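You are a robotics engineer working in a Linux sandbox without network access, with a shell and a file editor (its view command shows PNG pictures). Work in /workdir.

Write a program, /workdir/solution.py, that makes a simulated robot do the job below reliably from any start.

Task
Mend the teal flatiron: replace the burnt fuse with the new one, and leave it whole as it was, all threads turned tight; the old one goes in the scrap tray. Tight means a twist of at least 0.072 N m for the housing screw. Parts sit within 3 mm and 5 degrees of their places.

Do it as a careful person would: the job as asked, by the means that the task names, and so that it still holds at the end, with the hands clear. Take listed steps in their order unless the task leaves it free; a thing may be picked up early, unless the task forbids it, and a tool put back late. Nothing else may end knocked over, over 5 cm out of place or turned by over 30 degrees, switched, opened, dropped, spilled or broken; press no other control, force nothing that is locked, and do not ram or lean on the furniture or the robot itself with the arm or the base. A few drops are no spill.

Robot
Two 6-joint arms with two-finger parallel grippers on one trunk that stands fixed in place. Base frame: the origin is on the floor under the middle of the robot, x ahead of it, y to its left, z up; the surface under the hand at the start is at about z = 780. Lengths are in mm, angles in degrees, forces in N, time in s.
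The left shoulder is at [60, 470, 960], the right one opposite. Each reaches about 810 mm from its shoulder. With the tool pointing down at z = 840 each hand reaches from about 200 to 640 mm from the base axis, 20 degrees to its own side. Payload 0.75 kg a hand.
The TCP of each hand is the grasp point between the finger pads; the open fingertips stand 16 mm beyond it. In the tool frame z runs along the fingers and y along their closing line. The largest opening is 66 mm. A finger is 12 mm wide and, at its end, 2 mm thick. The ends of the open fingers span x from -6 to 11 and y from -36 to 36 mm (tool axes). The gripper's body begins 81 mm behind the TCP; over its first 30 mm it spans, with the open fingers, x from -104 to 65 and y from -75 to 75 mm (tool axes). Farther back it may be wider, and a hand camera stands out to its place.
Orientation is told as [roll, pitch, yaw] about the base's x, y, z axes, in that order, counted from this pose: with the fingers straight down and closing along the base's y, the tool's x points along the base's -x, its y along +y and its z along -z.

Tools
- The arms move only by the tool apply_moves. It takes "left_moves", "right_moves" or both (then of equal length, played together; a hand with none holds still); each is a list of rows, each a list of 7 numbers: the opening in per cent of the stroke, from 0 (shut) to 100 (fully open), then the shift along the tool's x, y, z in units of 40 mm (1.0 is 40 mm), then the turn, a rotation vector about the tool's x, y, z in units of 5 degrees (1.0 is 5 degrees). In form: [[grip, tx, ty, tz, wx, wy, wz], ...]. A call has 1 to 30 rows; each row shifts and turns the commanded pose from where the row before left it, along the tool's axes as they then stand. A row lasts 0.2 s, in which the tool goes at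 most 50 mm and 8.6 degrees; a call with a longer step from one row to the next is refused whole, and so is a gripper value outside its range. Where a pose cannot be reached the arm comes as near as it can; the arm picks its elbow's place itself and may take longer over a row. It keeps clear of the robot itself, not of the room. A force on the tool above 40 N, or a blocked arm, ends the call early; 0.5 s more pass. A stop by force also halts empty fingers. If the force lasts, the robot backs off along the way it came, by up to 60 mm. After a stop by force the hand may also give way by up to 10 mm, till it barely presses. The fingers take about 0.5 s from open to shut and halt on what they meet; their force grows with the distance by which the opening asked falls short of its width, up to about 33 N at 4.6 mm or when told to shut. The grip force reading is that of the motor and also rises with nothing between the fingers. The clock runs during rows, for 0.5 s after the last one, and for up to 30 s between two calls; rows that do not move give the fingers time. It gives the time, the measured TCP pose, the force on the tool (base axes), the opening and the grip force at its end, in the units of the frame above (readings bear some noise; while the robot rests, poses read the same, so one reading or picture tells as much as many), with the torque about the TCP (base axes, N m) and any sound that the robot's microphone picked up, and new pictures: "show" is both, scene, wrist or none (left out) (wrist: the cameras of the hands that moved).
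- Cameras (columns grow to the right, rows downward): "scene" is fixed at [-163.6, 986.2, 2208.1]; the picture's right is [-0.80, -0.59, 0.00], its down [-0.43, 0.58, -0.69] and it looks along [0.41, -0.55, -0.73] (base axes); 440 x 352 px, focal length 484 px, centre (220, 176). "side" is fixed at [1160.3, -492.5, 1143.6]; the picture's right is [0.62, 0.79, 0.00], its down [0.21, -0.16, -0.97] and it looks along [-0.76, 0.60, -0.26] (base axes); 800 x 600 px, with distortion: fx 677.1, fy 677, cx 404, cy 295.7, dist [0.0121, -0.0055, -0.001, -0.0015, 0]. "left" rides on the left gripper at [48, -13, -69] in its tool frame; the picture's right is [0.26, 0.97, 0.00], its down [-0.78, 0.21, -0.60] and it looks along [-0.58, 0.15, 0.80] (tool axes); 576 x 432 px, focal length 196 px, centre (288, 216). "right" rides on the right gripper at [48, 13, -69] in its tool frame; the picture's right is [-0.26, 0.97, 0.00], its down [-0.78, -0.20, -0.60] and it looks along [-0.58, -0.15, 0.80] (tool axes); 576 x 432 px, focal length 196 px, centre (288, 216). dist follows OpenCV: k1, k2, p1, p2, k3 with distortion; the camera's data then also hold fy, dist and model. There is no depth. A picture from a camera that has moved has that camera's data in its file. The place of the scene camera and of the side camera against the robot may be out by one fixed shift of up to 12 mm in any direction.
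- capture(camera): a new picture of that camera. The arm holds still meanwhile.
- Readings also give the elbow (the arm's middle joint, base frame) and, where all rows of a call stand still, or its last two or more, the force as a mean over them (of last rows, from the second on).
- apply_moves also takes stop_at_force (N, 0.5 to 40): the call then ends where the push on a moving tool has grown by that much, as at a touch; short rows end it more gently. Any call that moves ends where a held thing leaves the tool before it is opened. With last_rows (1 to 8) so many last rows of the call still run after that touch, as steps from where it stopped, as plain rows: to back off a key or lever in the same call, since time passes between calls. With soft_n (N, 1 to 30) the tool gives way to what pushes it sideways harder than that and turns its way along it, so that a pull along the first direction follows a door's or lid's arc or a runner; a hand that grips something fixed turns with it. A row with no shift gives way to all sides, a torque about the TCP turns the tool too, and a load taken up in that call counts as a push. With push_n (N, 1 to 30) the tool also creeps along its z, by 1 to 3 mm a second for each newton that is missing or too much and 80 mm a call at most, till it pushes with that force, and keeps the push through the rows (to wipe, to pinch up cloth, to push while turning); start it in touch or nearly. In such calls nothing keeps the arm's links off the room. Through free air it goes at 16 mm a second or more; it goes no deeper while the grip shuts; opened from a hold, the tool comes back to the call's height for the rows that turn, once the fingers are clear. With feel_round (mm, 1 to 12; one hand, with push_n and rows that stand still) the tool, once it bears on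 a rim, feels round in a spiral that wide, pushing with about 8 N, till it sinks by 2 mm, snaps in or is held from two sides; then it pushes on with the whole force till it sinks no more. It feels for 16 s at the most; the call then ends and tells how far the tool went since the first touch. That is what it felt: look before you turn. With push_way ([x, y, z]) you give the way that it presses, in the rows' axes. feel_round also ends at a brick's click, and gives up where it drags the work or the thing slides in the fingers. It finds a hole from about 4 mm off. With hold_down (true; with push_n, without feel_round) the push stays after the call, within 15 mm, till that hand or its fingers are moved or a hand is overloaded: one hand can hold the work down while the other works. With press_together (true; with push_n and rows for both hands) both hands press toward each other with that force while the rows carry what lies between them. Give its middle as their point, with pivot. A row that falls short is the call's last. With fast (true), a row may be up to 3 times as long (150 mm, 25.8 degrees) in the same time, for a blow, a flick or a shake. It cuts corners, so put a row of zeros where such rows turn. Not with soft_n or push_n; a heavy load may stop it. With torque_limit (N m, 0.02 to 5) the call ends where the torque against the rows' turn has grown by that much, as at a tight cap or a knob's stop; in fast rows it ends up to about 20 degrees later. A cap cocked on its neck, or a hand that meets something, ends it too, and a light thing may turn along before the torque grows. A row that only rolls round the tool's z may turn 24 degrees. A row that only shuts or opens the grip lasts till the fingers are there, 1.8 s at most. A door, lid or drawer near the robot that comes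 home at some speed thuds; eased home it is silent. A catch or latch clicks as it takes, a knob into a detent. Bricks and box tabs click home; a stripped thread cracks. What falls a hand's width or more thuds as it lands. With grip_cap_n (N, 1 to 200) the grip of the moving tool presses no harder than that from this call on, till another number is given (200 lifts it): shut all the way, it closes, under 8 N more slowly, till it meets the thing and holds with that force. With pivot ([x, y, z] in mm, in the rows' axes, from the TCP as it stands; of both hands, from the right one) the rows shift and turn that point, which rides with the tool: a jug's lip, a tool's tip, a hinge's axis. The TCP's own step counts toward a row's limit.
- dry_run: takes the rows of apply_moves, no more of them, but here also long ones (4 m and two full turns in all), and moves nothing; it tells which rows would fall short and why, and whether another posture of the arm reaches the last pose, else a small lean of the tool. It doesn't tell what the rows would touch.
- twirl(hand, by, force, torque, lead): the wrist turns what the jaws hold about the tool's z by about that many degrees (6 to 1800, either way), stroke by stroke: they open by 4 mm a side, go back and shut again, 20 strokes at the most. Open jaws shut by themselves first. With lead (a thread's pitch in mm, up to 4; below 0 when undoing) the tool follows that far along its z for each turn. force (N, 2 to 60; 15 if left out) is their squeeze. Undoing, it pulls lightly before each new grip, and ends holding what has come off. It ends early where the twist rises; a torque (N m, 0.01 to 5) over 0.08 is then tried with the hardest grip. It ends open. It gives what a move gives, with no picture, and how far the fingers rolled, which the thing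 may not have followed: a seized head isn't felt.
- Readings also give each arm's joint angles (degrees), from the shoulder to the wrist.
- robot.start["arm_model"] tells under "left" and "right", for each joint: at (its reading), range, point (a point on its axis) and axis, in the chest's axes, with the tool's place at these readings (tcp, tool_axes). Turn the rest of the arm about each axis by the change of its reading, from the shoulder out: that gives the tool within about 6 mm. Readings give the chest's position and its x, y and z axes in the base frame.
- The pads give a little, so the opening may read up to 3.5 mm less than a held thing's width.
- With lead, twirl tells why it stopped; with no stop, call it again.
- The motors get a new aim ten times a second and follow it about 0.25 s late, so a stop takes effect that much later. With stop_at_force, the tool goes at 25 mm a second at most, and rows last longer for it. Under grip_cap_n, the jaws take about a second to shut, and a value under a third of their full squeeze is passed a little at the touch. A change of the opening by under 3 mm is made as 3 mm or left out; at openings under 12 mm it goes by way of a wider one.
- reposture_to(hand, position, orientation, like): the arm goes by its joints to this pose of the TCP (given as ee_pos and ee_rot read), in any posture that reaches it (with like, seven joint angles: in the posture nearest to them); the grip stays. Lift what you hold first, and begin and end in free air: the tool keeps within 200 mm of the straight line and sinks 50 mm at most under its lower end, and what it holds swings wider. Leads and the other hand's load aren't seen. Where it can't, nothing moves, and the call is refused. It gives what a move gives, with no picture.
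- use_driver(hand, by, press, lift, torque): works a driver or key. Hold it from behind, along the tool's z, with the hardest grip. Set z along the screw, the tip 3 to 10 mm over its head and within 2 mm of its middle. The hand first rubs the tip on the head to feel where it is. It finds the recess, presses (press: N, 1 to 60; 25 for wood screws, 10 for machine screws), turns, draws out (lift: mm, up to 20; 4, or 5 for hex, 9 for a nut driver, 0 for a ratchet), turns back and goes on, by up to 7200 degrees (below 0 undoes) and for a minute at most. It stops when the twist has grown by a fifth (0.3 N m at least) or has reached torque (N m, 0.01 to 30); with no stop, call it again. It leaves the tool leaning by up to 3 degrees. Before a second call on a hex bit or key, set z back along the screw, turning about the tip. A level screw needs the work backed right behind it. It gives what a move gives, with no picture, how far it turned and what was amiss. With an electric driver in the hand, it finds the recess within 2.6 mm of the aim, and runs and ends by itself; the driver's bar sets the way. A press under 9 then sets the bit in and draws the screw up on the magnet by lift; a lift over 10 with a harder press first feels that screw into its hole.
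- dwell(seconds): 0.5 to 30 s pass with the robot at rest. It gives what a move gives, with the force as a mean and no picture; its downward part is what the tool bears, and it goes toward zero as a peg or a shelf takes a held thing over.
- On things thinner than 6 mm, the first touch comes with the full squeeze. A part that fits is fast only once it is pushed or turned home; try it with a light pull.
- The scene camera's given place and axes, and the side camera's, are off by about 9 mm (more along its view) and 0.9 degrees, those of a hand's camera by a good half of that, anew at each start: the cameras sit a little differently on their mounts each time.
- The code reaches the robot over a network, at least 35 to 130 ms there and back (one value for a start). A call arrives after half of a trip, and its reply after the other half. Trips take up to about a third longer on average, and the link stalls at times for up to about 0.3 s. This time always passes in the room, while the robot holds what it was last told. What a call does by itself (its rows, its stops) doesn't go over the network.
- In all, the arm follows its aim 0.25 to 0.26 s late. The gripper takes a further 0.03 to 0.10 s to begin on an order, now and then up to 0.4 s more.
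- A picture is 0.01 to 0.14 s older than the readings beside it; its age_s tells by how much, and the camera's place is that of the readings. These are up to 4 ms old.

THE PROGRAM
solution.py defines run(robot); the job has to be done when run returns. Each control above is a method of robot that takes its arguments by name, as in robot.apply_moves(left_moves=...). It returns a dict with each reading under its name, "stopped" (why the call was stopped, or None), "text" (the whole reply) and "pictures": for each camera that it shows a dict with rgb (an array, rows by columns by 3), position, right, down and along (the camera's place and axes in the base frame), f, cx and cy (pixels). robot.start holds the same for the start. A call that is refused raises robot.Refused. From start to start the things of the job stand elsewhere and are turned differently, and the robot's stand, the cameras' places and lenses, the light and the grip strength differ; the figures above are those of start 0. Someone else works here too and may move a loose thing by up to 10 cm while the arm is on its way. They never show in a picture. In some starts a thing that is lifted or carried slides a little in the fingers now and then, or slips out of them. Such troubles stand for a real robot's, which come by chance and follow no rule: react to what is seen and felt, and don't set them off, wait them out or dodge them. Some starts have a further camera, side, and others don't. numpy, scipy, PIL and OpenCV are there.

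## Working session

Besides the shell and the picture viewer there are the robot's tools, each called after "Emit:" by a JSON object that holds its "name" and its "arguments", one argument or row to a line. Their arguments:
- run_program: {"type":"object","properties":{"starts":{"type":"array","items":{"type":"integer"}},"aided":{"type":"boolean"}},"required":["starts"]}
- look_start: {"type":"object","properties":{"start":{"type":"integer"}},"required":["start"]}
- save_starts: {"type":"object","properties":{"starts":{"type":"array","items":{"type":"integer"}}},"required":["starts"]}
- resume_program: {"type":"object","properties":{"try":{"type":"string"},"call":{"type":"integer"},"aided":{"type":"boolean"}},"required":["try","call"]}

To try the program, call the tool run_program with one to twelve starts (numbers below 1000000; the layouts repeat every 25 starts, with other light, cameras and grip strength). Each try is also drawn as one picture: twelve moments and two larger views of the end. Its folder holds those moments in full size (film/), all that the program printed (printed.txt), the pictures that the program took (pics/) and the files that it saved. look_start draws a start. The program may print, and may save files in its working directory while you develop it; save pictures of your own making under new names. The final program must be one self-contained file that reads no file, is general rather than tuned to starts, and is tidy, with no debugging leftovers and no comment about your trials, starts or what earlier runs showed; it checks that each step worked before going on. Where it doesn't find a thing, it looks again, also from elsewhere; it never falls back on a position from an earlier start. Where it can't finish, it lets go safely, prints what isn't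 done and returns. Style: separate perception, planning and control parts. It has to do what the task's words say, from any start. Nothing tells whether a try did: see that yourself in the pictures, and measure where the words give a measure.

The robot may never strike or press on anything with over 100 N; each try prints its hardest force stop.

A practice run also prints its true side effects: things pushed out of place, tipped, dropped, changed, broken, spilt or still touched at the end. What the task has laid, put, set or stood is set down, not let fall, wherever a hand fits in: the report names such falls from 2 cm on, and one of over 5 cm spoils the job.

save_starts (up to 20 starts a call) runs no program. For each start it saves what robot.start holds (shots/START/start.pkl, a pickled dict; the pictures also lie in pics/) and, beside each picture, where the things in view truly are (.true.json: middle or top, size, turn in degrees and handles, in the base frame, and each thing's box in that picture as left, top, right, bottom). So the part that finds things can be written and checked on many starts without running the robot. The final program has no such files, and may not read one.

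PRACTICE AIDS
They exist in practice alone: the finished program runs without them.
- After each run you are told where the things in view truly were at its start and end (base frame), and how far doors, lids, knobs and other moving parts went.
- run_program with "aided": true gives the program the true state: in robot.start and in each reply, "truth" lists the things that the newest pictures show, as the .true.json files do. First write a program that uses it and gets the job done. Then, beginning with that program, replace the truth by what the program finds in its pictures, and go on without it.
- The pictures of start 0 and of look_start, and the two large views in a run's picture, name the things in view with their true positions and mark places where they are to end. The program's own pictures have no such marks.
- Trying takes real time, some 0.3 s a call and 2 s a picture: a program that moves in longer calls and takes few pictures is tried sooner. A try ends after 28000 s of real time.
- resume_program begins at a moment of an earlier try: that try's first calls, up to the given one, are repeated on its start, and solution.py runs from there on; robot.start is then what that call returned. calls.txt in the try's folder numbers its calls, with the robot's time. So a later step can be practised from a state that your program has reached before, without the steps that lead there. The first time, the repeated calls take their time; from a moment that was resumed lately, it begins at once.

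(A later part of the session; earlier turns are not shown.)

```bash
cd /workdir; cat src/d_plan.py
```

```text
PAD_X, TIP_Z = 3.4, 16.7
TIP_CORNERS = box((-1.5, 8.4), (0,), (TIP_Z,))
FARTHEST = 596.0

# Where the pads go on a part: the point between them, how far past the TCP that lies, the headings that the
# tool's x may take, the width read when it is held, the opening to come with and how low the fingertips may go.
Hold = namedtuple("Hold", "touch depth headings width opening floor", defaults=[0.0])
# A narrow on a part's way in: how high over its seat the part meets it, and with which point.
Gate = namedtuple("Gate", "height point")
Grip = namedtuple("Grip", "arm pose hold lean rotation helper", defaults=[None])
Move = namedtuple("Move", "grip pose")
Stance = namedtuple("Stance", "arm end lean toward swing")


class Part(Thing):
    """A part of the iron, and how it is handled.

    way_out: the shifts by which it leaves its seat. snap: the push that takes it home. turns: the turns at
    which it fits. anchors: spots at which the other hand may hold the iron down while the part is pulled out.
    """

    def __init__(self, name, shapes, holds, way_out, gates, snap=0, turns=(0,), anchors=()):
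        super().__init__(shapes, np.eye(4), name)
        self.holds, self.way_out = holds, np.array(way_out, float)
        self.gates, self.snap, self.turns, self.anchors = gates, snap, turns, anchors

    def seats(self, iron_pose):
        return [moved(iron_pose, self.middle, np.array([0, 0, 0, 0, 0, angle])) for angle in self.turns]


def iron_parts():
    fuse_holds = [Hold((FUSE_X, 0, 20.5), 13, (0, 180), 35.0, 48, 17.2),
                  Hold((FUSE_X, 0, 20.5), 13, (90, -90), 11.5, 27, 17.2)]
    fuse_gates = [Gate(3, (FUSE_X, 0, FLOOR))]
    handle = [(x, 0, HANDLE_TOP) for x in (-65, -45, -25, -5)]
    heel_x, between_screws = np.mean(HEEL_FACES), np.mean(list(SCREWS.values()))
    parts = [
        Part("heel rest", [HEEL], [Hold((heel_x, 0, 96), 2, (90, -90), 13.5, 27)],
             [(0, 0, 25), (-12, 0, 40), (-20, 0, 66)], [Gate(20, (heel_x, 0, 19))], snap=21, anchors=handle),
        Part("housing", [HOUSING], [Hold((-17, 0, 123), 0, (0, 180), 29.5, 46)], [(0, 0, 54)],
             [Gate(41, (NEEDLE_X, 0, 16)), Gate(7.7, (between_screws, 0, 50))]),
        Part("tank", [TANK], [Hold((-18, side * 32, 51.5), 10.5, (0, 180), 32.5, 45) for side in (1, -1)],
             [(0, 0, 40)], [Gate(15, (-18, 0, SKIRT_TOP))]),
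        Part("skirt", [SKIRT], [Hold((-18, 0, 38.5), 10.5, (0, 180), 27.3, 42)], [(0, 0, 62)],
             [Gate(32, (between_screws, 0, 26))]),
        Part("burnt fuse", [BURNT_FUSE], fuse_holds, [(0, 0, 30)], fuse_gates, turns=(0, 180)),
        Part("new fuse", [NEW_FUSE], fuse_holds, [(0, 0, 30)], fuse_gates, snap=17, turns=(0, 180)),
        Part("needle", [NEEDLE], [Hold((NEEDLE_X, 0, 74), 10, (0, 30, -30), 21.5, 36)], [(0, 0, 25)], [], snap=16,
             anchors=handle)]
    return {part.name: part for part in parts}


def aimed(point, distance, lean, toward, roll=0.0):
    """The tool pointing at a point from a distance; it leans toward a heading, which its x takes too."""
    rotation = turn([0, 0, toward + 180]) @ TOOL_DOWN @ turn([0, -lean, 0]) @ turn([0, 0, roll])
    return frame(point, rotation) @ frame((0, 0, -distance))


def touching(tool, point):
    """The tool, turned as it is, with the lowest corner of its shut fingertips on a point."""
    tips = apply(tool, TIP_CORNERS)
    return shifted(tool, point - tips[tips[:, 2].argmin()])


def hand_of(tool, gap):
    return fingers_of(tool, gap) + [Thing([PALM], tool)]


def clearance(movers, obstacles, enough=40.0):
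    """The least distance between two sets of things, below zero where they overlap."""
    least = enough
    for mover, obstacle in itertools.product(movers, obstacles):
        for one, other in ((mover, obstacle), (obstacle, mover)):
            points = apply(inverse(other.pose) @ one.pose, np.vstack([shape.skin for shape in one.shapes]))
            for shape in other.shapes:
                close = points[((points > shape.low - enough) & (points < shape.high + enough)).all(1)]
                for solid in shape.solids if len(close) else ():
                    least = min(least, (close @ solid.planes[:, :3].T + solid.planes[:, 3]).max(1).min())
    return least


def reachable(arm, pose, farthest=FARTHEST):
    if not 230 < arm.calibration.stretch(pose) <= farthest:
        return False
    q = arm.calibration.joints(pose)
    return bool((q > arm.chain.low + 7).all() and (q < arm.chain.high - 7).all() and q[4] > 12)


def within_reach(arm, pose):
    """A pose drawn toward the shoulder as far as the arm needs."""
    inward = unit((arm.chain.shoulder - pose[:3, 3]) * (1, 1, 0))
    for _ in range(100):
        if arm.calibration.stretch(pose) <= FARTHEST:
            break
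        pose = shifted(pose, 4 * inward)
    return pose


def bearing(arm, point):
    """The heading from a point to the arm's shoulder."""
    way = arm.chain.shoulder - point
    return np.degrees(np.arctan2(way[1], way[0]))


def rest_pose(arm):
    return aimed(arm.chain.shoulder * (1, 1.05, 1) + (250, 0, 120), 0, 0, 180)


def stance_pose(stance, iron_pose, roll=0.0, rise=0.0, ahead=0.7):
    """The tool with its fingertips on the deck, round a screw's head that stands out by some rise.

    The head lies only a little ahead of the axis of the roll, or the strokes would drag the iron. The tool
    leans so that the corner of the fingertips at that axis is the low one.
    """
    tool = aimed((0, 0, 0), 0, stance.lean, stance.toward, 180)
    lowest = apply(tool, TIP_CORNERS)[:, 2].min()
    head = apply(tool, (ahead, 0, (lowest + 1.9 + rise - ahead * tool[2, 0]) / tool[2, 2]))
    shift = SCREWS[stance.end] - head[0], -head[1], DECK - lowest
    return iron_pose @ shifted(tool, shift) @ frame(rotation=turn([0, 0, roll]))


class Planner:
    """Chooses arms, grips, places and ways from what is known of the bench."""

    LEANS = (0, 8, 14, 20, 26, 32, -10, -20, 38, 45)
    LIFT = np.array([[0.0, 0.0, 50.0]])

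    def __init__(self, bench, arms):
        self.bench, self.arms = bench, arms

    def obstacles(self, *left_out):
        return self.bench.others(*left_out) + [Thing([BACKDROP], self.bench.board.pose)]

    def overhead(self, *left_out):
        """What a travelling hand keeps clear of."""
        return self.obstacles(*left_out) + [Thing([ODDS_AND_ENDS], self.bench.board.pose)]

    def nearest_first(self, point):
        return sorted(self.arms, key=lambda arm: np.linalg.norm(point - arm.chain.shoulder))

    # Ways and viewpoints

    def route(self, arm, goal, held=None, grip_pose=None):
        """Joint angles along a clear way to a pose, or None."""
        obstacles, start = self.overhead(held), arm.pose
        obstacles += [Thing([OTHER_HAND], other.pose) for other in self.arms if other is not arm]

        def room(q):
            tool = arm.calibration.tool(q)
            load = [held.at(tool @ inverse(grip_pose))] if held else []
            free = clearance(hand_of(tool, max(arm.gap, arm.opening)) + load, obstacles, 22 + arm.doubt)
            return free - arm.doubt, tool[:3, 3]

        def straight(a, b):
            count = int(np.linalg.norm(offset(a, b)) / 22) + 1
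            return [arm.calibration.joints(blend(a, b, (k + 1) / count)) for k in range(count)]

        def swung(a, b):
            first, last = arm.calibration.joints(a), arm.calibration.joints(b)
            count = int(max(np.abs(last - first).max() / 7, np.abs(last - first)[:3].max() / 3)) + 1
            return list(np.linspace(first, last, count + 1)[1:])

        ends = [room(arm.q), room(arm.calibration.joints(goal))]
        levels = [0, *(max(start[2, 3], goal[2, 3]) + np.array([0, 25, 50, 80, 120, 170]))]
        demands = (0.15, 20, 1.5), (0, 20, 1.5), (0, 5, 1.5), (0, 3, 4)
        for (widening, most, slack), back, inward, level in itertools.product(demands, (0, 40), (0, 60, 130), levels):
            clear = start @ frame((0, 0, -back))
            over = [within_reach(arm, raised(pose, max(level - pose[2, 3], 0))) for pose in (clear, goal)]
            middle = arm.calibration.tool(np.mean([arm.calibration.joints(pose) for pose in over], axis=0))
            middle = shifted(middle, inward * unit((arm.chain.shoulder - middle[:3, 3]) * (1, 1, 0)))
            path = straight(start, clear) if back else []
            path += straight(clear, over[0]) + swung(over[0], middle) + swung(middle, over[1]) + straight(over[1], goal)
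            if all(free >= min([most] + [end - slack + widening * np.linalg.norm(place - at) for end, at in ends])
                   for free, place in map(room, path)):
                return path
        return None

    def overview(self, arm, point, distances=(240, 180, 300), turned=0):
        """A pose from which the arm's camera sees the surroundings of a point, or None."""
        for lean, distance in itertools.product((0, 15, 30, 45), distances):
            pose = aimed(point, distance, lean, bearing(arm, point) + turned)
            if reachable(arm, pose, 585) and clearance(hand_of(pose, 66), self.overhead()) > 30:
                return pose
        return None

    def shown(self, arm, thing, pose, opening):
        """The outline of a thing as the arm's camera would see it from a pose."""
        view = View(arm.picture, arm.calibration, arm.calibration.joints(pose), opening)
        return Outline(view, thing, self.bench.others(thing) + [self.bench.board] + view.fingers)

    def close_ups(self, thing, at_work, nearest=0):
        """Arms and poses for a close look at a thing, those that show most of it first."""
        options = []
        for arm, turned in itertools.product(self.arms, (0, 70, -70)):
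            pose = self.overview(arm, thing.place, (max(70 + thing.size / 2, nearest), 170, 240), turned)
            if pose is not None:
                worth = self.shown(arm, thing, pose, arm.STROKE).worth.sum()
                options.append((worth * (1.5 if arm in at_work else 1), arm, pose))
        return [option[1:] for option in sorted(options, key=lambda option: -option[0])]

    def lookouts(self, wanted, radius, at_work):
        """Overviews, each the one that shows most of the board's cells that are still wanted, with its aim."""
        board, options = self.bench.board, []
        places = apply(board.pose, self.bench.map.cells[::4, ::4].reshape(-1, 3))
        for x, y, turned, arm in itertools.product(range(-330, 331, 110), (-150, -50, 50), (0, 70, -70), self.arms):
            point = apply(board.pose, (x, y, 0))
            pose = self.overview(arm, point, turned=turned)
            if pose is not None:
                view = View(arm.picture, arm.calibration, arm.calibration.joints(pose), arm.STROKE)
                rays = unit(places - view.eye)
                shown = view.inside(view.project(places), 25) & (np.abs(places - point) < radius - 15).all(1)
                shown &= cast(view.eye, rays, self.bench.others() + view.fingers)[3] < 0
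                options.append((arm, pose, point, shown * rays[:, 2] ** 2))
        weights = wanted(places)
        while options:
            gains = [shown @ weights * (1.5 if arm in at_work else 1) for arm, _, _, shown in options]
            arm, pose, point, shown = options.pop(int(np.argmax(gains)))
            weights = weights * (1 - 0.95 * np.sqrt(shown))
            yield arm, pose, point

    def vantage(self, arm, thing, tool, opening):
        """Of some poses over a working pose, the one whose picture will tell a thing's place best."""
        best = None
        for rise in (45, 80, 120, 170):
            pose = within_reach(arm, raised(tool, rise))
            if reachable(arm, pose) and clearance(hand_of(pose, opening), self.obstacles()) > 4:
                outline = self.shown(arm, thing, pose, opening)
                doubt = outline.doubt(thing, Bench.LYING)
                cost = doubt[0] + doubt[1] + np.radians(doubt[5]) * thing.size / 3 + 0.002 * rise
                cost += len(outline.points) < thing.fewest_edges
                if best is None or cost < best[0]:
                    best = cost, pose

    def calibration_poses(self, arm, count):
        """Views of the iron that between them tell the most of the arm's errors, in a short round."""
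        calibration, options = arm.calibration, []
        steps = np.diag(calibration.SPREAD) * 0.01
        for x, distance, lean, aside, roll in itertools.product((-70, 50), (150, 240), (0, 20, 38), (-50, 0, 50),
                                                                (-85, 0, 85)):
            point = apply(self.bench.iron.pose, (x, 0, 55))
            pose = aimed(point, distance, lean, bearing(arm, point) + aside, roll)
            if reachable(arm, pose, 585) and clearance(hand_of(pose, 66), self.overhead(), 45) >= 45:
                q = calibration.joints(pose)
                change = [offset(calibration.camera(q), calibration.camera(q, calibration.values + s)) for s in steps]
                options.append((pose, q, np.transpose(change) / 0.01 / np.array([[1.0]] * 3 + [[0.3]] * 3)))
        covariance, chosen = np.eye(len(steps)), []
        while options and len(chosen) < count:
            gains = [np.linalg.slogdet(np.eye(6) + change @ covariance @ change.T)[1] for _, _, change in options]
            chosen.append(options.pop(int(np.argmax(gains))))
            covariance = np.linalg.inv(np.linalg.inv(covariance) + chosen[-1][2].T @ chosen[-1][2])
        poses, q = [], arm.q
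        while chosen:
            pose, q, _ = chosen.pop(int(np.argmin([np.abs(option[1] - q).max() for option in chosen])))
            poses.append(pose)
        return poses

    # Grips

    def can_hold(self, grip, part, pose, way, obstacles):
        """Whether the arm can hold a part by a grip where it lies, and along the shifts of a way."""
        tool = pose @ grip.pose
        if not all(reachable(grip.arm, shifted(tool, shift)) for shift in list(way[::-1]) + [np.zeros(3)]):
            return False
        *fingers, palm = hand_of(tool, grip.hold.opening)
        return (clearance(fingers, obstacles, 5) > -1 and clearance([palm], obstacles + [part.at(pose)], 10) > 5
                and self.over_board(tool))

    def over_board(self, tool):
        """Whether the hand's body stays above whatever may lie on the board."""
        return apply(tool, PALM.corners)[:, 2].min() > self.bench.board.pose[2, 3] + 30

    def way_out(self, part):
        return part.way_out @ self.bench.iron.pose[:3, :3].T

    def way_up(self, part):
        """The shifts by which a part is lifted from where it is now."""
        if part not in self.bench.loose:
            return self.way_out(part)
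        lowest = apply(part.pose, part.corners)[:, 2].min() - self.bench.board.pose[2, 3]
        return np.array([UP * max(POST_TOP + 10 - lowest, 30)]) if part.askew else self.LIFT

    def grips(self, part, pose, way, obstacles):
        """The grips that serve for a part at a pose, the most upright first."""
        arms = self.nearest_first(apply(pose, part.middle))
        for hold, lean, arm in itertools.product(part.holds, self.LEANS, arms):
            for toward in hold.headings:
                tool = aimed(hold.touch, hold.depth, lean, toward) @ frame((-PAD_X, 0, 0))
                tool = raised(tool, max(hold.floor - apply(tool, TIP_CORNERS)[:, 2].min(), 0))
                grip = Grip(arm, tool, hold, lean, tool[:3, :3])
                if self.can_hold(grip, part, pose, way, obstacles):
                    yield grip

    def without(self, part):
        """The obstacles to handling a part: all but itself and what sits on it in the iron."""
        iron, shapes = self.bench.iron, self.bench.iron.shapes
        below = shapes[:shapes.index(part.shapes[0])] if part.shapes[0] in shapes else shapes
        return [Thing(below, iron.pose)] + self.obstacles(iron, part)

    def first_grips(self, part):
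        """The grips by which a part can be taken from where it is now."""
        pose = (part if part in self.bench.loose else self.bench.iron).pose
        return sorted(self.grips(part, pose, self.way_up(part), self.without(part)), key=self.awkwardness)

    def awkwardness(self, grip):
        return self.LEANS.index(grip.lean) + 2.5 * (grip.hold.width < 12)

    def steadying_poses(self, part, arm):
        """Poses in which an arm can hold the iron down next to a part, the best first."""
        options, obstacles = [], self.without(part)
        for spot, lean, aside, roll in itertools.product(part.anchors, (25, 38, 50, 62), (0, 35, -35), (0, 90, -90, 180)):
            point = apply(self.bench.iron.pose, spot)
            tool = touching(aimed(point, 0, lean, bearing(arm, point) + aside, roll), point)
            if (reachable(arm, tool, 588) and reachable(arm, raised(tool, 45)) and self.over_board(tool)
                    and clearance(hand_of(raised(tool, 8), 0), obstacles, 10) > 7
                    and clearance([Thing([PALM], tool)], obstacles, 20) > 15):
                options.append((lean + 0.2 * abs(aside) + 0.05 * abs(roll) + 0.5 * abs(spot[0] - part.middle[0]), tool))
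        return [tool for _, tool in sorted(options, key=lambda option: option[0])]

    def steadied_first(self, part, grips):
        """Those grips first that leave room for the other hand to hold the iron down, each with its pose for that."""
        poses, rest = {}, []
        for grip in grips:
            helper = next(arm for arm in self.arms if arm is not grip.arm)
            if helper not in poses:
                poses[helper] = [] if part in self.bench.loose else self.steadying_poses(part, helper)
            busy = [Thing([PALM], shifted(self.bench.iron.pose @ grip.pose, shift))
                    for shift in [(0, 0, 0), (0, 0, 80), self.way_out(part)[-1]]]
            busy += fingers_of(self.bench.iron.pose @ grip.pose, grip.hold.opening)
            tool = next((tool for tool in poses[helper]
                         if all(clearance([Thing([OTHER_HAND], tool)], [thing], 12) > 10 for thing in busy)), None)
            if tool is None:
                rest.append(grip)
            else:
                yield grip._replace(helper=(helper, inverse(self.bench.iron.pose) @ tool))
        yield from rest

    def stance(self, end):
        """How to stand over a screw: upright and with a wide swing, but the arm bent, as a stretched one shakes."""
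        iron, options = self.bench.iron, []
        obstacles = self.obstacles(iron) + [Thing([HANDLE, NEEDLE], iron.pose)]
        for arm, lean, swing, aside in itertools.product(self.arms, range(16, 45, 2), (22.5, 18, 14), range(-50, 51, 10)):
            stance = Stance(arm, end, lean, aside + 180 * (end == "rear"), min(swing, 30 - 0.4 * lean))
            strain = max(arm.calibration.stretch(stance_pose(stance, iron.pose)) - 540, 0)
            options.append((lean - 0.9 * stance.swing + 0.1 * abs(aside) + 0.02 * strain ** 2, stance))
        for _, stance in sorted(options, key=lambda option: option[0]):
            poses = [stance_pose(stance, iron.pose, side * stance.swing) for side in (1, -1, 0)]
            if all(reachable(stance.arm, raised(pose, 15)) and clearance(hand_of(pose, 14), obstacles, 10) > 4.3
                   for pose in poses):
                return stance
        return None

    # Places

    def spots(self, part, taken, margin=11):
        """Poses at which a part can stand on the bare board, the snuggest first."""
        chart = self.bench.map
        free = chart.bare.copy()
        for thing in taken:
            free &= ~chart.covered(thing, 3)
        centre = np.array(free.shape) // 2
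        origin = apply(self.bench.board.pose, chart.cells[tuple(centre)])
        found, overhang = [], max(0.2 * (part.size - 225), -15)
        for yaw in heading(self.bench.board.pose) + np.arange(0, 360, 30):
            thing = part.at(self.bench.laid(part, origin, yaw))

            def count(cells, width, beyond):
                stamp = chart.covered(thing, width).astype(np.float32)
                padded = np.pad(cells.astype(np.float32), np.c_[centre, free.shape - centre - 1], constant_values=beyond)
                return cv2.matchTemplate(padded, stamp, cv2.TM_CCORR)

            fits = (count(~free, margin, 0) < 0.5) & (count(free & False, -overhang, 1) < 0.5)
            room = count(free, 50, 0)
            found += [(room[i, j], yaw, apply(self.bench.board.pose, chart.cells[i, j]))
                      for i, j in 2 * np.argwhere(fits[::2, ::2])]
        return [self.bench.laid(part, place, yaw) for _, yaw, place in sorted(found, key=lambda spot: spot[0])]

    def parking(self, parts, later=()):
        """A grip and a spot for the first of some parts, such that the others find room too; or None."""
        jobs = [(part, list(itertools.islice(self.steadied_first(part, self.first_grips(part)), 8))) for part in parts]
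        hands = [thing for part in list(parts) + list(later) for grip in self.first_grips(part)[:1]
                 for thing in hand_of((part if part in self.bench.loose else self.bench.iron).pose @ grip.pose, 50)]
        order = sorted(range(len(jobs)), key=lambda k: -jobs[k][0].size)

        def arrange(moves, parked, used, margin, budget):
            if len(moves) == len(jobs):
                return moves
            part, grips = jobs[order[len(moves)]]
            spots = self.spots(part, self.bench.others(part) + parked, margin)
            obstacles = self.obstacles(part) + parked
            for grip in grips:
                tried = []
                for pose in spots:
                    if (len(tried) < 4 and all(np.linalg.norm(offset(pose, other)) > 45 for other in tried)
                            and self.can_hold(grip, part, pose, self.LIFT, obstacles)
                            and clearance(used, [part.at(pose)], 20) > 12):
                        if next(budget, None) is None:
                            return None
                        tried.append(pose)
                        plan = arrange(moves + [Move(grip, pose)], parked + [part.at(pose)],
                                       used + hand_of(pose @ grip.pose, 50), margin, budget)
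                        if plan:
                            return plan
            return None

        for margin, tries in ((16, 40), (11, 80), (7, 120)):
            plan = arrange([], [], hands, margin, iter(range(tries)))
            if plan:
                return plan[order.index(0)]
        return self.parking(parts[:-1], later) if len(parts) > 1 else None

    def carry(self, part, goals, way):
        """The move that takes a part to one of some goals, or else to where another grip can take it on."""
        obstacles, grips = self.without(part), self.first_grips(part)
        for grip, goal in itertools.product(grips, goals):
            if self.can_hold(grip, part, goal, way, obstacles):
                return Move(grip, goal), True
        onward = sorted((grip for goal in goals[::max(len(goals) // 4, 1)]
                         for grip in self.grips(part, goal, way, obstacles)),
                        key=self.awkwardness)
        obstacles = self.obstacles(part)
        for margin, most in ((22, 2), (22, 6), (12, 6), (10, 40)):
            for pose in self.spots(part, self.bench.others(part), margin)[::-1]:
                if any(self.can_hold(grip, part, pose, self.LIFT, obstacles) for grip in onward[:most]):
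                    for grip in grips[:most]:
                        if self.can_hold(grip, part, pose, self.LIFT, obstacles):
                            return Move(grip, pose), False
        return None, False
```

```bash
cd /workdir; cat src/c_vision.py
```

```text
EDGE_TRUST = 0.5
UNSEEN = 0.12


def tone(rgb):
    return np.log(np.asarray(rgb, np.float32) + 10)


def likeness(tones, wanted):
    """How well colours agree, from 0 to 1. Light and shade count less than hue."""
    gap = tones - wanted
    level = gap.mean(-1)
    allowed = 0.07 + 0.3 * np.linalg.norm(wanted - wanted.mean(-1, keepdims=True), axis=-1)
    hue = np.sum((gap - level[..., None]) ** 2, axis=-1) / allowed ** 2
    return 1 / (1 + hue + (level / 0.45) ** 2)


class Thing:
    """Shapes that move as one, and where they are."""

    def __init__(self, shapes, pose, name=""):
        self.shapes, self.pose, self.name = list(shapes), pose, name
        self.askew = False

    @property
    def solids(self):
        return [solid for shape in self.shapes for solid in shape.solids]

    @property
    def corners(self):
        return np.vstack([shape.corners for shape in self.shapes])

    @property
    def middle(self):
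        corners = self.corners
        return (corners.min(0) + corners.max(0)) / 2

    @property
    def foot(self):
        """The height, in its own frame, of what it stands on."""
        return self.shapes[0].corners[:, 2].min()

    @property
    def place(self):
        return apply(self.pose, self.middle)

    @property
    def size(self):
        return np.linalg.norm(np.ptp(self.corners, axis=0))

    @property
    def fewest_edges(self):
        """How many edge points have to be in view to tell it from something else."""
        return 0.4 * self.size

    @property
    def headings(self):
        """The turns at which to try it in a search: half a circle if both its ends look alike."""
        return range(0, 180 if self.shapes[0] in (NEW_FUSE, BURNT_FUSE, TRAY) else 360, 12)

    def at(self, pose):
        return Thing(self.shapes, pose)


def fingers_of(tool, gap):
    return [Thing([FINGER], tool @ np.diag([1.0, side, 1.0, 1.0]) @ frame((0, gap / 2, 0))) for side in (1, -1)]


def cast(origin, rays, things):
    """Follows unit rays to what they hit first: its distance, its colour, the light on it, the thing's index."""
    count = len(rays)
    depth, colour, light, owner = np.full(count, np.inf), np.zeros((count, 3)), np.ones(count), np.full(count, -1)
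    for index, thing in enumerate(things):
        eye, ways = apply(inverse(thing.pose), origin), rays @ thing.pose[:3, :3]
        for solid in thing.solids:
            toward = solid.middle - eye
            near = np.flatnonzero(toward @ toward - (ways @ toward) ** 2 < solid.radius ** 2)
            slope = ways[near] @ solid.planes[:, :3].T
            reach = -(solid.planes[:, :3] @ eye + solid.planes[:, 3]) / np.where(slope == 0, 1e-12, slope)
            entries = np.where(slope < 0, reach, -np.inf)
            entry = entries.max(1)
            hit = (entry > 0) & (entry < np.where(slope >= 0, reach, np.inf).min(1)) & (entry < depth[near])
            near = near[hit]
            depth[near], colour[near], owner[near] = entry[hit], solid.colour, index
            light[near] = 0.7 + 0.3 * solid.planes[entries[hit].argmax(1), :3] @ thing.pose[2, :3]
    return depth, colour, light, owner


class View:
    """What a hand's camera sees at given joint readings and opening."""

    def __init__(self, picture, calibration, q, gap):
        self.rgb = picture["rgb"]
        self.f, self.centre = picture["f"], np.array([picture["cx"], picture["cy"]])
        self.size = np.array(self.rgb.shape[1::-1])
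        self.calibration, self.q, self.gap = calibration, q, gap
        self.refresh()

    def refresh(self):
        self.camera, self.tool = self.calibration.camera(self.q), self.calibration.tool(self.q)
        self.eye = self.camera[:3, 3]
        self.fingers = fingers_of(self.tool, self.gap)

    def project(self, points, camera=None):
        camera = self.camera if camera is None else camera
        local = (points - camera[:3, 3]) @ camera[:3, :3]
        return local[..., :2] / np.maximum(local[..., 2:], 1e-3) * self.f + self.centre

    def rays(self, pixels):
        return unit(np.c_[(pixels - self.centre) / self.f, np.ones(len(pixels))]) @ self.camera[:3, :3].T

    def inside(self, pixels, margin=4):
        return ((pixels > margin) & (pixels < self.size - margin)).all(-1)

    def colours(self, pixels):
        grid = (pixels - 0.5).astype(np.float32).reshape(len(pixels), -1, 2)
        found = cv2.remap(self.rgb, grid, None, cv2.INTER_LINEAR, borderMode=cv2.BORDER_REPLICATE)
        return found.reshape(*pixels.shape[:-1], 3)

    def pixel_grid(self, step):
        return np.mgrid[step / 2:self.size[0]:step, step / 2:self.size[1]:step].reshape(2, -1).T

    def develop(self, gains):
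        """Smooths the grain and applies colour gains."""
        self.rgb = cv2.GaussianBlur(self.rgb.astype(np.float32), (0, 0), 0.6) * np.float32(gains)

    def balance(self, board, others):
        """Takes the camera's colour cast and exposure out, going by the bare board. Returns the gains."""
        pixels = self.pixel_grid(10)
        bare = cast(self.eye, self.rays(pixels), [board] + others + self.fingers)[3] == 0
        if bare.sum() >= 25:
            gains = np.array(WOOD) / np.maximum(np.median(self.colours(pixels[bare]), axis=0), 1)
            if np.ptp(np.log(gains)) < 0.45 and abs(np.log(gains.mean())) < 0.8:
                self.rgb = self.rgb * np.float32(gains)
                return gains
        return np.ones(3)


class Outline:
    """The edge points of a thing that a view should show, and where it does show them."""

    def __init__(self, view, thing, others):
        self.view = view
        eye = np.r_[apply(inverse(thing.pose), view.eye), 1]
        facing = np.vstack([shape.sides @ eye for shape in thing.shapes]) > 0
        sharp = np.concatenate([shape.sharp for shape in thing.shapes])
        crisp = np.concatenate([shape.crisp for shape in thing.shapes])
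        index = np.flatnonzero(crisp & ((facing[:, 0] != facing[:, 1]) | (facing.all(1) & sharp)))
        points = np.vstack([shape.points for shape in thing.shapes])[index]
        tangents = np.vstack([shape.tangents for shape in thing.shapes])[index]
        places = apply(thing.pose, points)
        pixels = view.project(places)
        along = view.project(apply(thing.pose, points + 0.1 * tangents)) - pixels
        normals = unit(along)[:, ::-1] * (1, -1)
        distance = np.linalg.norm(places - view.eye, axis=1)
        keep = np.flatnonzero(view.inside(pixels) & (np.linalg.norm(along, axis=1) * distance > 0.03 * view.f))
        scene = [thing] + others
        keep = keep[cast(view.eye, view.rays(pixels[keep]), scene)[0] > distance[keep] - 0.8]
        keep = keep[np.unique(np.c_[pixels[keep] // 3, np.abs(normals[keep, 0]) > 0.7], axis=0, return_index=True)[1]]
        probes = (pixels[keep, None] + normals[keep, None] * np.array([[-1.5], [1.5], [-4], [4]])).reshape(-1, 2)
        depth, colour, light, owner = cast(view.eye, view.rays(probes), scene)
        hidden = ((owner > 0) & (depth < np.repeat(distance[keep], 4) - 3)).reshape(-1, 4).any(1)
        known, wanted = (owner >= 0).reshape(-1, 4), tone(colour * light[:, None]).reshape(-1, 4, 3)
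        clear = ~hidden & (np.linalg.norm(wanted[:, 0] - wanted[:, 1], axis=1) > 0.15)
        keep, known, wanted = keep[clear], known[clear], wanted[clear]
        self.points, self.normals, self.pixels = points[keep], normals[keep], pixels[keep]
        self.known, self.wanted = known[:, :2], wanted[:, :2]
        crowded = (np.linalg.norm(wanted[:, :2] - wanted[:, 2:], axis=2) > 0.5).any(1)
        self.worth = np.where(crowded, 0.35, 1.0)
        self.weights = np.zeros(len(keep))

    def search(self, reach):
        """Looks across each edge, so many pixels either way, for a step between the colours that belong there."""
        if not len(self.points):
            return self
        steps = np.arange(-reach - 3, reach + 4)
        line = self.pixels[:, None] + self.normals[:, None] * steps[:, None]
        along = self.normals[:, None, ::-1] * (1, -1)
        profile = sum(self.view.colours(line + along * k) for k in (-1, 0, 1)) / 3
        slope = np.linalg.norm(profile[:, 2:] - profile[:, :-2], axis=2)[:, 1:-1]
        before, at, after = slope[:, :-2], slope[:, 1:-1], slope[:, 2:]
        tones = tone(profile)
        sides = tones[:, 1:-5], tones[:, 5:-1]
        change = sides[1] - sides[0]
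        strength = np.linalg.norm(change, axis=2)
        score = np.minimum(strength / 0.25, 1) * (strength > 0.06) * (at >= before) * (at > after)
        for k in (0, 1):
            fits = likeness(sides[k], self.wanted[:, None, k])
            score *= np.where(self.known[:, k, None], 0.2 + 0.8 * fits, 0.7) ** 0.7
        agreement = np.sum(unit(change) * unit(self.wanted[:, 1] - self.wanted[:, 0])[:, None], axis=2)
        score *= np.where(self.known.all(1)[:, None], np.clip(0.55 + 0.6 * agreement, 0.15, 1), 1)
        best = np.arange(len(score)), (score * np.sqrt(at) * np.exp(-(steps[3:-3] / (reach + 1)) ** 2)).argmax(1)
        fine = 0.5 * (after[best] - before[best]) / np.maximum(2 * at[best] - before[best] - after[best], 1e-3)
        self.pixels = self.pixels + self.normals * (steps[3:-3][best[1]] + np.clip(fine, -0.5, 0.5))[:, None]
        self.weights = np.minimum(score[best] / 0.35, 1) * self.worth
        return self

    def misses(self, pose, camera=None):
        """Pixels by which the edges found lie off those of the thing at a pose."""
        return np.sum((self.view.project(apply(pose, self.points), camera) - self.pixels) * self.normals, axis=1)

    def doubt(self, thing, spread):
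        """How unsure the thing's pose would remain if all these edges were found."""
        covariance = robust_fit(lambda change: self.misses(moved(thing.pose, thing.middle, change)),
                                self.worth, np.zeros(6), np.array(spread, float), 1, rounds=1)[1]
        return np.sqrt(np.diag(covariance))


def robust_fit(misses, weights, values, spread, scale, rounds=3):
    """Values, expected within their spread of zero, that make most of the misses small; and their covariance."""
    now = misses(values)
    jacobian = np.column_stack([(misses(values + step) - now) / 0.01 for step in np.diag(spread) * 0.01])
    for _ in range(rounds):
        trust = weights / (1 + (now / scale) ** 2) ** 2 * EDGE_TRUST
        system = jacobian.T @ (jacobian * trust[:, None]) + np.eye(len(values))
        values = values - spread * np.linalg.solve(system, jacobian.T @ (now * trust) + values / spread)
        now = misses(values)
    return values, np.linalg.inv(system) * np.outer(spread, spread)


def moved(pose, pivot, change):
    """A pose after a shift and a turn about a pivot, all in its own axes."""
    return pose @ frame(pivot + change[:3], turn(change[3:])) @ frame(-pivot)


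class Sighting:
    """A thing's pose as fitted to its edges in some views, and how well they bear it out."""

    def __init__(self, views, thing, others, spread, reaches=(8, 5, 3, 2), pivot=None):
        pivot = thing.middle if pivot is None else pivot
        change, self.pose = np.zeros(6), thing.pose
        for reach in reaches:
            self.outlines = [Outline(view, thing.at(self.pose), others + view.fingers).search(reach) for view in views]
            weights = np.concatenate([outline.weights for outline in self.outlines])
            change, covariance = robust_fit(lambda c: self.misses(moved(thing.pose, pivot, c)), weights, change,
                                            np.array(spread, float), 0.6 * reach)
            self.pose = moved(thing.pose, pivot, change)
        self.count = len(weights)
        worth = sum(outline.worth.sum() for outline in self.outlines)
        self.quality = float(np.sum(weights * (np.abs(self.misses(self.pose)) < 1.2)) / (worth + 4))
        self.doubt = np.sqrt(np.diag(covariance))

    @property
    def borne_out(self):
        return self.quality > 0.5 or self.quality > 0.38 and self.count > 200

    def misses(self, pose):
        return np.concatenate([outline.misses(pose) for outline in self.outlines])


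def patches(eye, thing, board):
    """Spots on a thing and on the board round it, as seen from a point, and their colours."""
    middle, radius = thing.place, thing.size * 0.6
    across = np.linalg.svd((middle - eye)[None])[2][1:]
    rays = unit(middle - eye + np.mgrid[-1:1:26j, -1:1:26j].reshape(2, -1).T @ across * radius)
    depth, colour, _, owner = cast(eye, rays, [thing])
    own = owner == 0
    round_it = ndimage.binary_dilation(own.reshape(26, 26), iterations=2).ravel() & ~own & (rays[:, 2] < -0.1)
    depth[round_it], colour[round_it] = (board.pose[2, 3] - eye[2]) / rays[round_it, 2], WOOD
    used = own | round_it
    return eye + rays[used] * depth[used, None], colour[used]


def candidates(views, thing, board, screens, radius, turns, count=4):
    """The poses within a radius and a set of turns at which a thing's colours fit the views best."""
    size, middle = thing.size, thing.place
    step = np.clip(size / 20, 3, 10)
    axis = np.arange(-(radius // step), radius // step + 1) * step
    shifts = np.stack(np.meshgrid(axis, axis, [0], indexing="ij"), -1).reshape(-1, 3)
    poses = [frame(middle, turn([0, 0, angle])) @ frame(-middle) @ thing.pose for angle in turns]
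    scores = np.zeros((len(poses), len(shifts)))
    for view in views:
        covered = cast(view.eye, view.rays(view.pixel_grid(4)), screens + view.fingers)[3] >= 0
        shown = np.kron(~covered.reshape(view.size // 4).T, np.ones((4, 4), bool))
        tones = tone(view.rgb)
        fits = {colour: likeness(tones, tone(np.array(colour) * 0.9)) ** 2
                for colour in {solid.colour for solid in thing.solids} | {WOOD}}
        maps = {colour: np.float32(np.where(shown, fit / (sum(fits.values()) + 0.06), UNSEEN))
                for colour, fit in fits.items()}
        moves = np.float32(shifts @ view.camera[:3, :3])[:, None]
        for score, pose in zip(scores, poses):
            places, colours = patches(view.eye, thing.at(pose), board)
            kinds, kind, counts = np.unique(colours, axis=0, return_inverse=True, return_counts=True)
            for index, colour in enumerate(map(tuple, kinds)):
                local = np.float32(apply(inverse(view.camera), places[kind.ravel() == index])) + moves
                pixels = local[..., :2] / np.maximum(local[..., 2:], 1) * np.float32(view.f) + np.float32(view.centre)
                found = np.concatenate([cv2.remap(maps[colour], part, None, cv2.INTER_NEAREST, borderValue=UNSEEN)
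                                        for part in np.array_split(pixels, len(pixels) // 30000 + 1)])
                score += np.log(found.mean(1) + 0.02) * np.sqrt(counts[index]) / np.sqrt(counts).sum()
    scores = np.exp(scores / len(views))
    found = []
    for _ in range(count):
        k, i = np.unravel_index(scores.argmax(), scores.shape)
        if scores[k, i] > 1.5 * UNSEEN:
            found.append((scores[k, i], shifted(poses[k], shifts[i])))
        scores[np.ix_(np.abs(wrap(np.array(turns) - turns[k])) < 35,
                      np.linalg.norm(shifts - shifts[i], axis=1) < size / 4)] = -1
    return found


def find_head(view, place, reach=10.0):
    """Where, level with a place and near it, a screw's head shows as a disc on the teal deck; or None."""
    step = 0.3
    axis = np.arange(-reach - 6, reach + 6, step)
    places = place + np.stack(np.meshgrid(axis, axis, [0], indexing="ij"), -1)[:, :, 0]
    tones = tone(view.colours(view.project(places)))
    teal = np.clip((tones[..., 1:].mean(-1) - tones[..., 0]) / 0.4, 0, 1)
    shown = cast(view.eye, unit(places.reshape(-1, 3) - view.eye), view.fingers)[3].reshape(teal.shape) < 0
    shown = np.float32(ndimage.binary_erosion(shown, iterations=2))
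    radius = np.hypot(*np.mgrid[-20:21, -20:21]) * step

    def mean(zone, if_hidden):
        kernel = np.float32(zone / zone.sum())
        return (cv2.filter2D(teal * shown, -1, kernel) + 0.03 * if_hidden) / (cv2.filter2D(shown, -1, kernel) + 0.03)

    contrast = (mean((radius > 4.1) & (radius < 5.9), 0) - mean(radius < 3.9, 1))[20:-20, 20:-20]
    best = np.unravel_index(contrast.argmax(), contrast.shape)
    return places[20:-20, 20:-20][best] if contrast[best] > 0.4 else None


def calibrate(calibration, outlines, finger_outlines, things, spreads, scale):
    """Fits an arm's calibration, and the poses of some things, to edges found in its views.

    outlines holds one list of Outlines for each thing; finger_outlines holds (Outline, which finger).
    """
    count = len(calibration.SPREAD)
    views = {id(outline.view): outline.view for group in outlines for outline in group}

    def poses(values):
        return [moved(thing.pose, thing.middle, change) for thing, change in zip(things, values[count:].reshape(-1, 6))]

    def misses(values):
        cameras = {key: calibration.camera(view.q, values[:count]) for key, view in views.items()}
        mount = calibration.camera_in_tool(values[:count])
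        return np.concatenate(
            [outline.misses(pose, cameras[id(outline.view)])
             for group, pose in zip(outlines, poses(values)) for outline in group]
            + [outline.misses(fingers_of(np.eye(4), outline.view.gap)[k].pose, mount) for outline, k in finger_outlines])

    weights = np.concatenate([outline.weights * 0.3 for group in outlines for outline in group]
                             + [outline.weights * 0.3 for outline, _ in finger_outlines])
    values = robust_fit(misses, weights, np.r_[calibration.values, np.zeros(6 * len(things))],
                        np.r_[calibration.SPREAD, np.ravel(spreads)], scale)[0]
    calibration.values = values[:count]
    for thing, pose in zip(things, poses(values)):
        thing.pose = pose
    for view in views.values():
        view.refresh()


class BoardMap:
    """Which cells of the job board were last seen bare."""

    CELL = 5.0

    def __init__(self, board):
        self.board = board
        low, high = board.corners.min(0), board.corners.max(0)
        grid = np.mgrid[low[0] + 2:high[0]:self.CELL, low[1] + 2:high[1]:self.CELL, 0:1]
        self.cells = np.moveaxis(grid, 0, -1)[:, :, 0]
        self.bare = np.zeros(self.cells.shape[:2], bool)
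        self.steepness = np.zeros(self.bare.shape)

    def update(self, view, things):
        """Takes in a view, except where one from more straight above has told already, or a thing's shade lies."""
        places = apply(self.board.pose, self.cells)
        rays = unit(places - view.eye)
        seen = view.inside(view.project(places)) & (np.linalg.norm(places - view.eye, axis=2) < 620)
        seen[seen] = cast(view.eye, rays[seen], things + view.fingers)[3] < 0
        steepness = -rays[..., 2]
        seen = ndimage.binary_erosion(seen, iterations=2, border_value=1)
        seen &= steepness > np.clip(self.steepness, 0.4, 0.8)
        for thing in things:
            seen &= ~(self.bare & self.covered(thing, 0.12 * thing.size + 5))
        spots = places[:, :, None] + box((-2, 0, 2), (-2, 0, 2), (0,))
        gap = tone(view.colours(view.project(spots))) - tone(WOOD)
        levels = gap.mean(-1)
        level, hue = levels.mean(-1), np.linalg.norm((gap - levels[..., None]).mean(-2), axis=-1)
        bare = (hue < 0.085) & (level > -0.8) & (level < 0.2) & ((hue < 0.05) | (np.ptp(levels, axis=-1) < 0.2))
        self.bare[seen], self.steepness[seen] = bare[seen], steepness[seen]
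        blots = ndimage.label(~self.bare, np.ones((3, 3)))[0]
        self.bare |= np.bincount(blots.ravel())[blots] < 6
        self.bare = np.pad(self.bare[2:-2, 2:-2], 2, mode="edge")

    def covered(self, thing, margin):
        """The cells under a thing, and those within a margin of it."""
        corners = apply(inverse(self.board.pose) @ thing.pose, thing.corners)[:, :2]
        sides = ConvexHull(corners).equations
        return (self.cells[..., :2] @ sides[:, :2].T + sides[:, 2]).max(-1) < margin


class Bench:
    """What is known of the things at the bench, kept up to date from views."""

    LYING = (4, 4, 1.0, 0.4, 0.4, 3)
    CLOSE = (2, 2, 1.0, 0.4, 0.4, 1.5)
    UNSURE = (8, 8, 10, 4, 4, 6)
    FALLEN = (10, 10, 12, 12, 9, 10)
    FAR = (22, 16, 12, 10, 8, 6, 5, 4, 3, 2)

    def __init__(self, iron):
        self.iron = iron
        self.board = Thing([BOARD], iron.pose)
        self.map = BoardMap(self.board)
        self.loose, self.hands = [], []

    def others(self, *left_out):
        return [thing for thing in [self.iron] + self.loose + self.hands if thing not in left_out]

    def laid(self, thing, place, yaw, on=None):
        """The pose of a thing that stands on the board, or at a height, with its middle over a place."""
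        height = self.board.pose[2, 3] if on is None else on
        return frame((place[0], place[1], height), turn([0, 0, yaw])) @ frame(-np.r_[thing.middle[:2], thing.foot])

    def ground(self, thing):
        """The height of what a thing stands on: the board, or the floor of the tray."""
        in_tray = any(TRAY in other.shapes and np.linalg.norm(other.place - thing.place) < 40
                      for other in self.others(thing))
        return self.board.pose[2, 3] + TRAY_FLOOR * in_tray

    def sighting(self, thing, views, spread, pose=None, **options):
        return Sighting(views, thing if pose is None else thing.at(pose), self.others(thing) + [self.board],
                        spread, **options)

    def confirm(self, thing, views, spread=LYING):
        """Corrects a thing's pose if the views show it about where it was."""
        level = self.laid(thing, thing.place, heading(thing.pose), self.ground(thing))
        seen = self.sighting(thing, views, spread, thing.pose if thing.askew else level)
        if not seen.borne_out:
            return False
        thing.pose = seen.pose
        return True

    def seek(self, thing, views, radius, turns=range(0, 360, 12), spread=LYING, reaches=(8, 5, 3, 2)):
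        """Searches the views for a thing that may have been shifted and turned."""
        best, best_pose = 0, None
        for score, pose in candidates(views, thing, self.board, [], radius, turns):
            pose = self.sighting(thing, views, np.multiply(spread, (2, 2, 1.5, 1.2, 1.2, 2.5)), pose,
                                 reaches=reaches).pose
            seen = self.sighting(thing, views, spread, pose, reaches=(4, 2, 2))
            if seen.quality > 0.55 and seen.count >= thing.fewest_edges and seen.quality + score > best:
                best, best_pose = seen.quality + score, seen.pose
        if best_pose is not None:
            thing.pose = best_pose
        return best_pose is not None

    def seek_fallen(self, thing, views, seats):
        """Searches the views for a thing that has dropped: into a seat, on the board, or askew on something."""
        def fitted(pose, views, reaches):
            pose = self.sighting(thing, views, self.FALLEN, pose, reaches=reaches).pose
            return self.sighting(thing, views, self.FALLEN, pose, reaches=(3, 2))

        def merit(seen):
            return seen.quality * seen.count / (seen.count + thing.fewest_edges)

        if not views:
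            return False
        turns = range(-60, 61, 12) if thing.size > 100 else thing.headings
        guesses = list(seats)
        for height in (0, 18, 36, POST_TOP):
            level = self.laid(thing, thing.place, heading(thing.pose), self.board.pose[2, 3] + height)
            guesses += [pose for _, pose in candidates(views, thing.at(level), self.board, [], 110, turns, 2)]
        best = max((fitted(pose, views, (12, 9, 6, 4)) for pose in guesses), key=merit)
        for angle in (12, 25, 25):
            if best.quality < 0.65:
                tilts = [(0, 0, 0, side * angle * x, side * angle * y, 0) for side in (1, -1) for x, y in ((1, 0), (0, 0.6))]
                best = max([best] + [fitted(moved(best.pose, thing.middle, np.array(tilt)), views, (12, 9, 6, 4))
                                     for tilt in tilts], key=merit)
        if not best.borne_out or best.count < thing.fewest_edges:
            return False
        thing.pose = best.pose
        gap = offset(best.pose, self.laid(thing, thing.place, heading(best.pose), self.ground(thing)))
        thing.askew = bool(abs(gap[2]) > 3 or np.linalg.norm(gap[3:5]) > 2.5 + 100 / thing.size)
        return True
```

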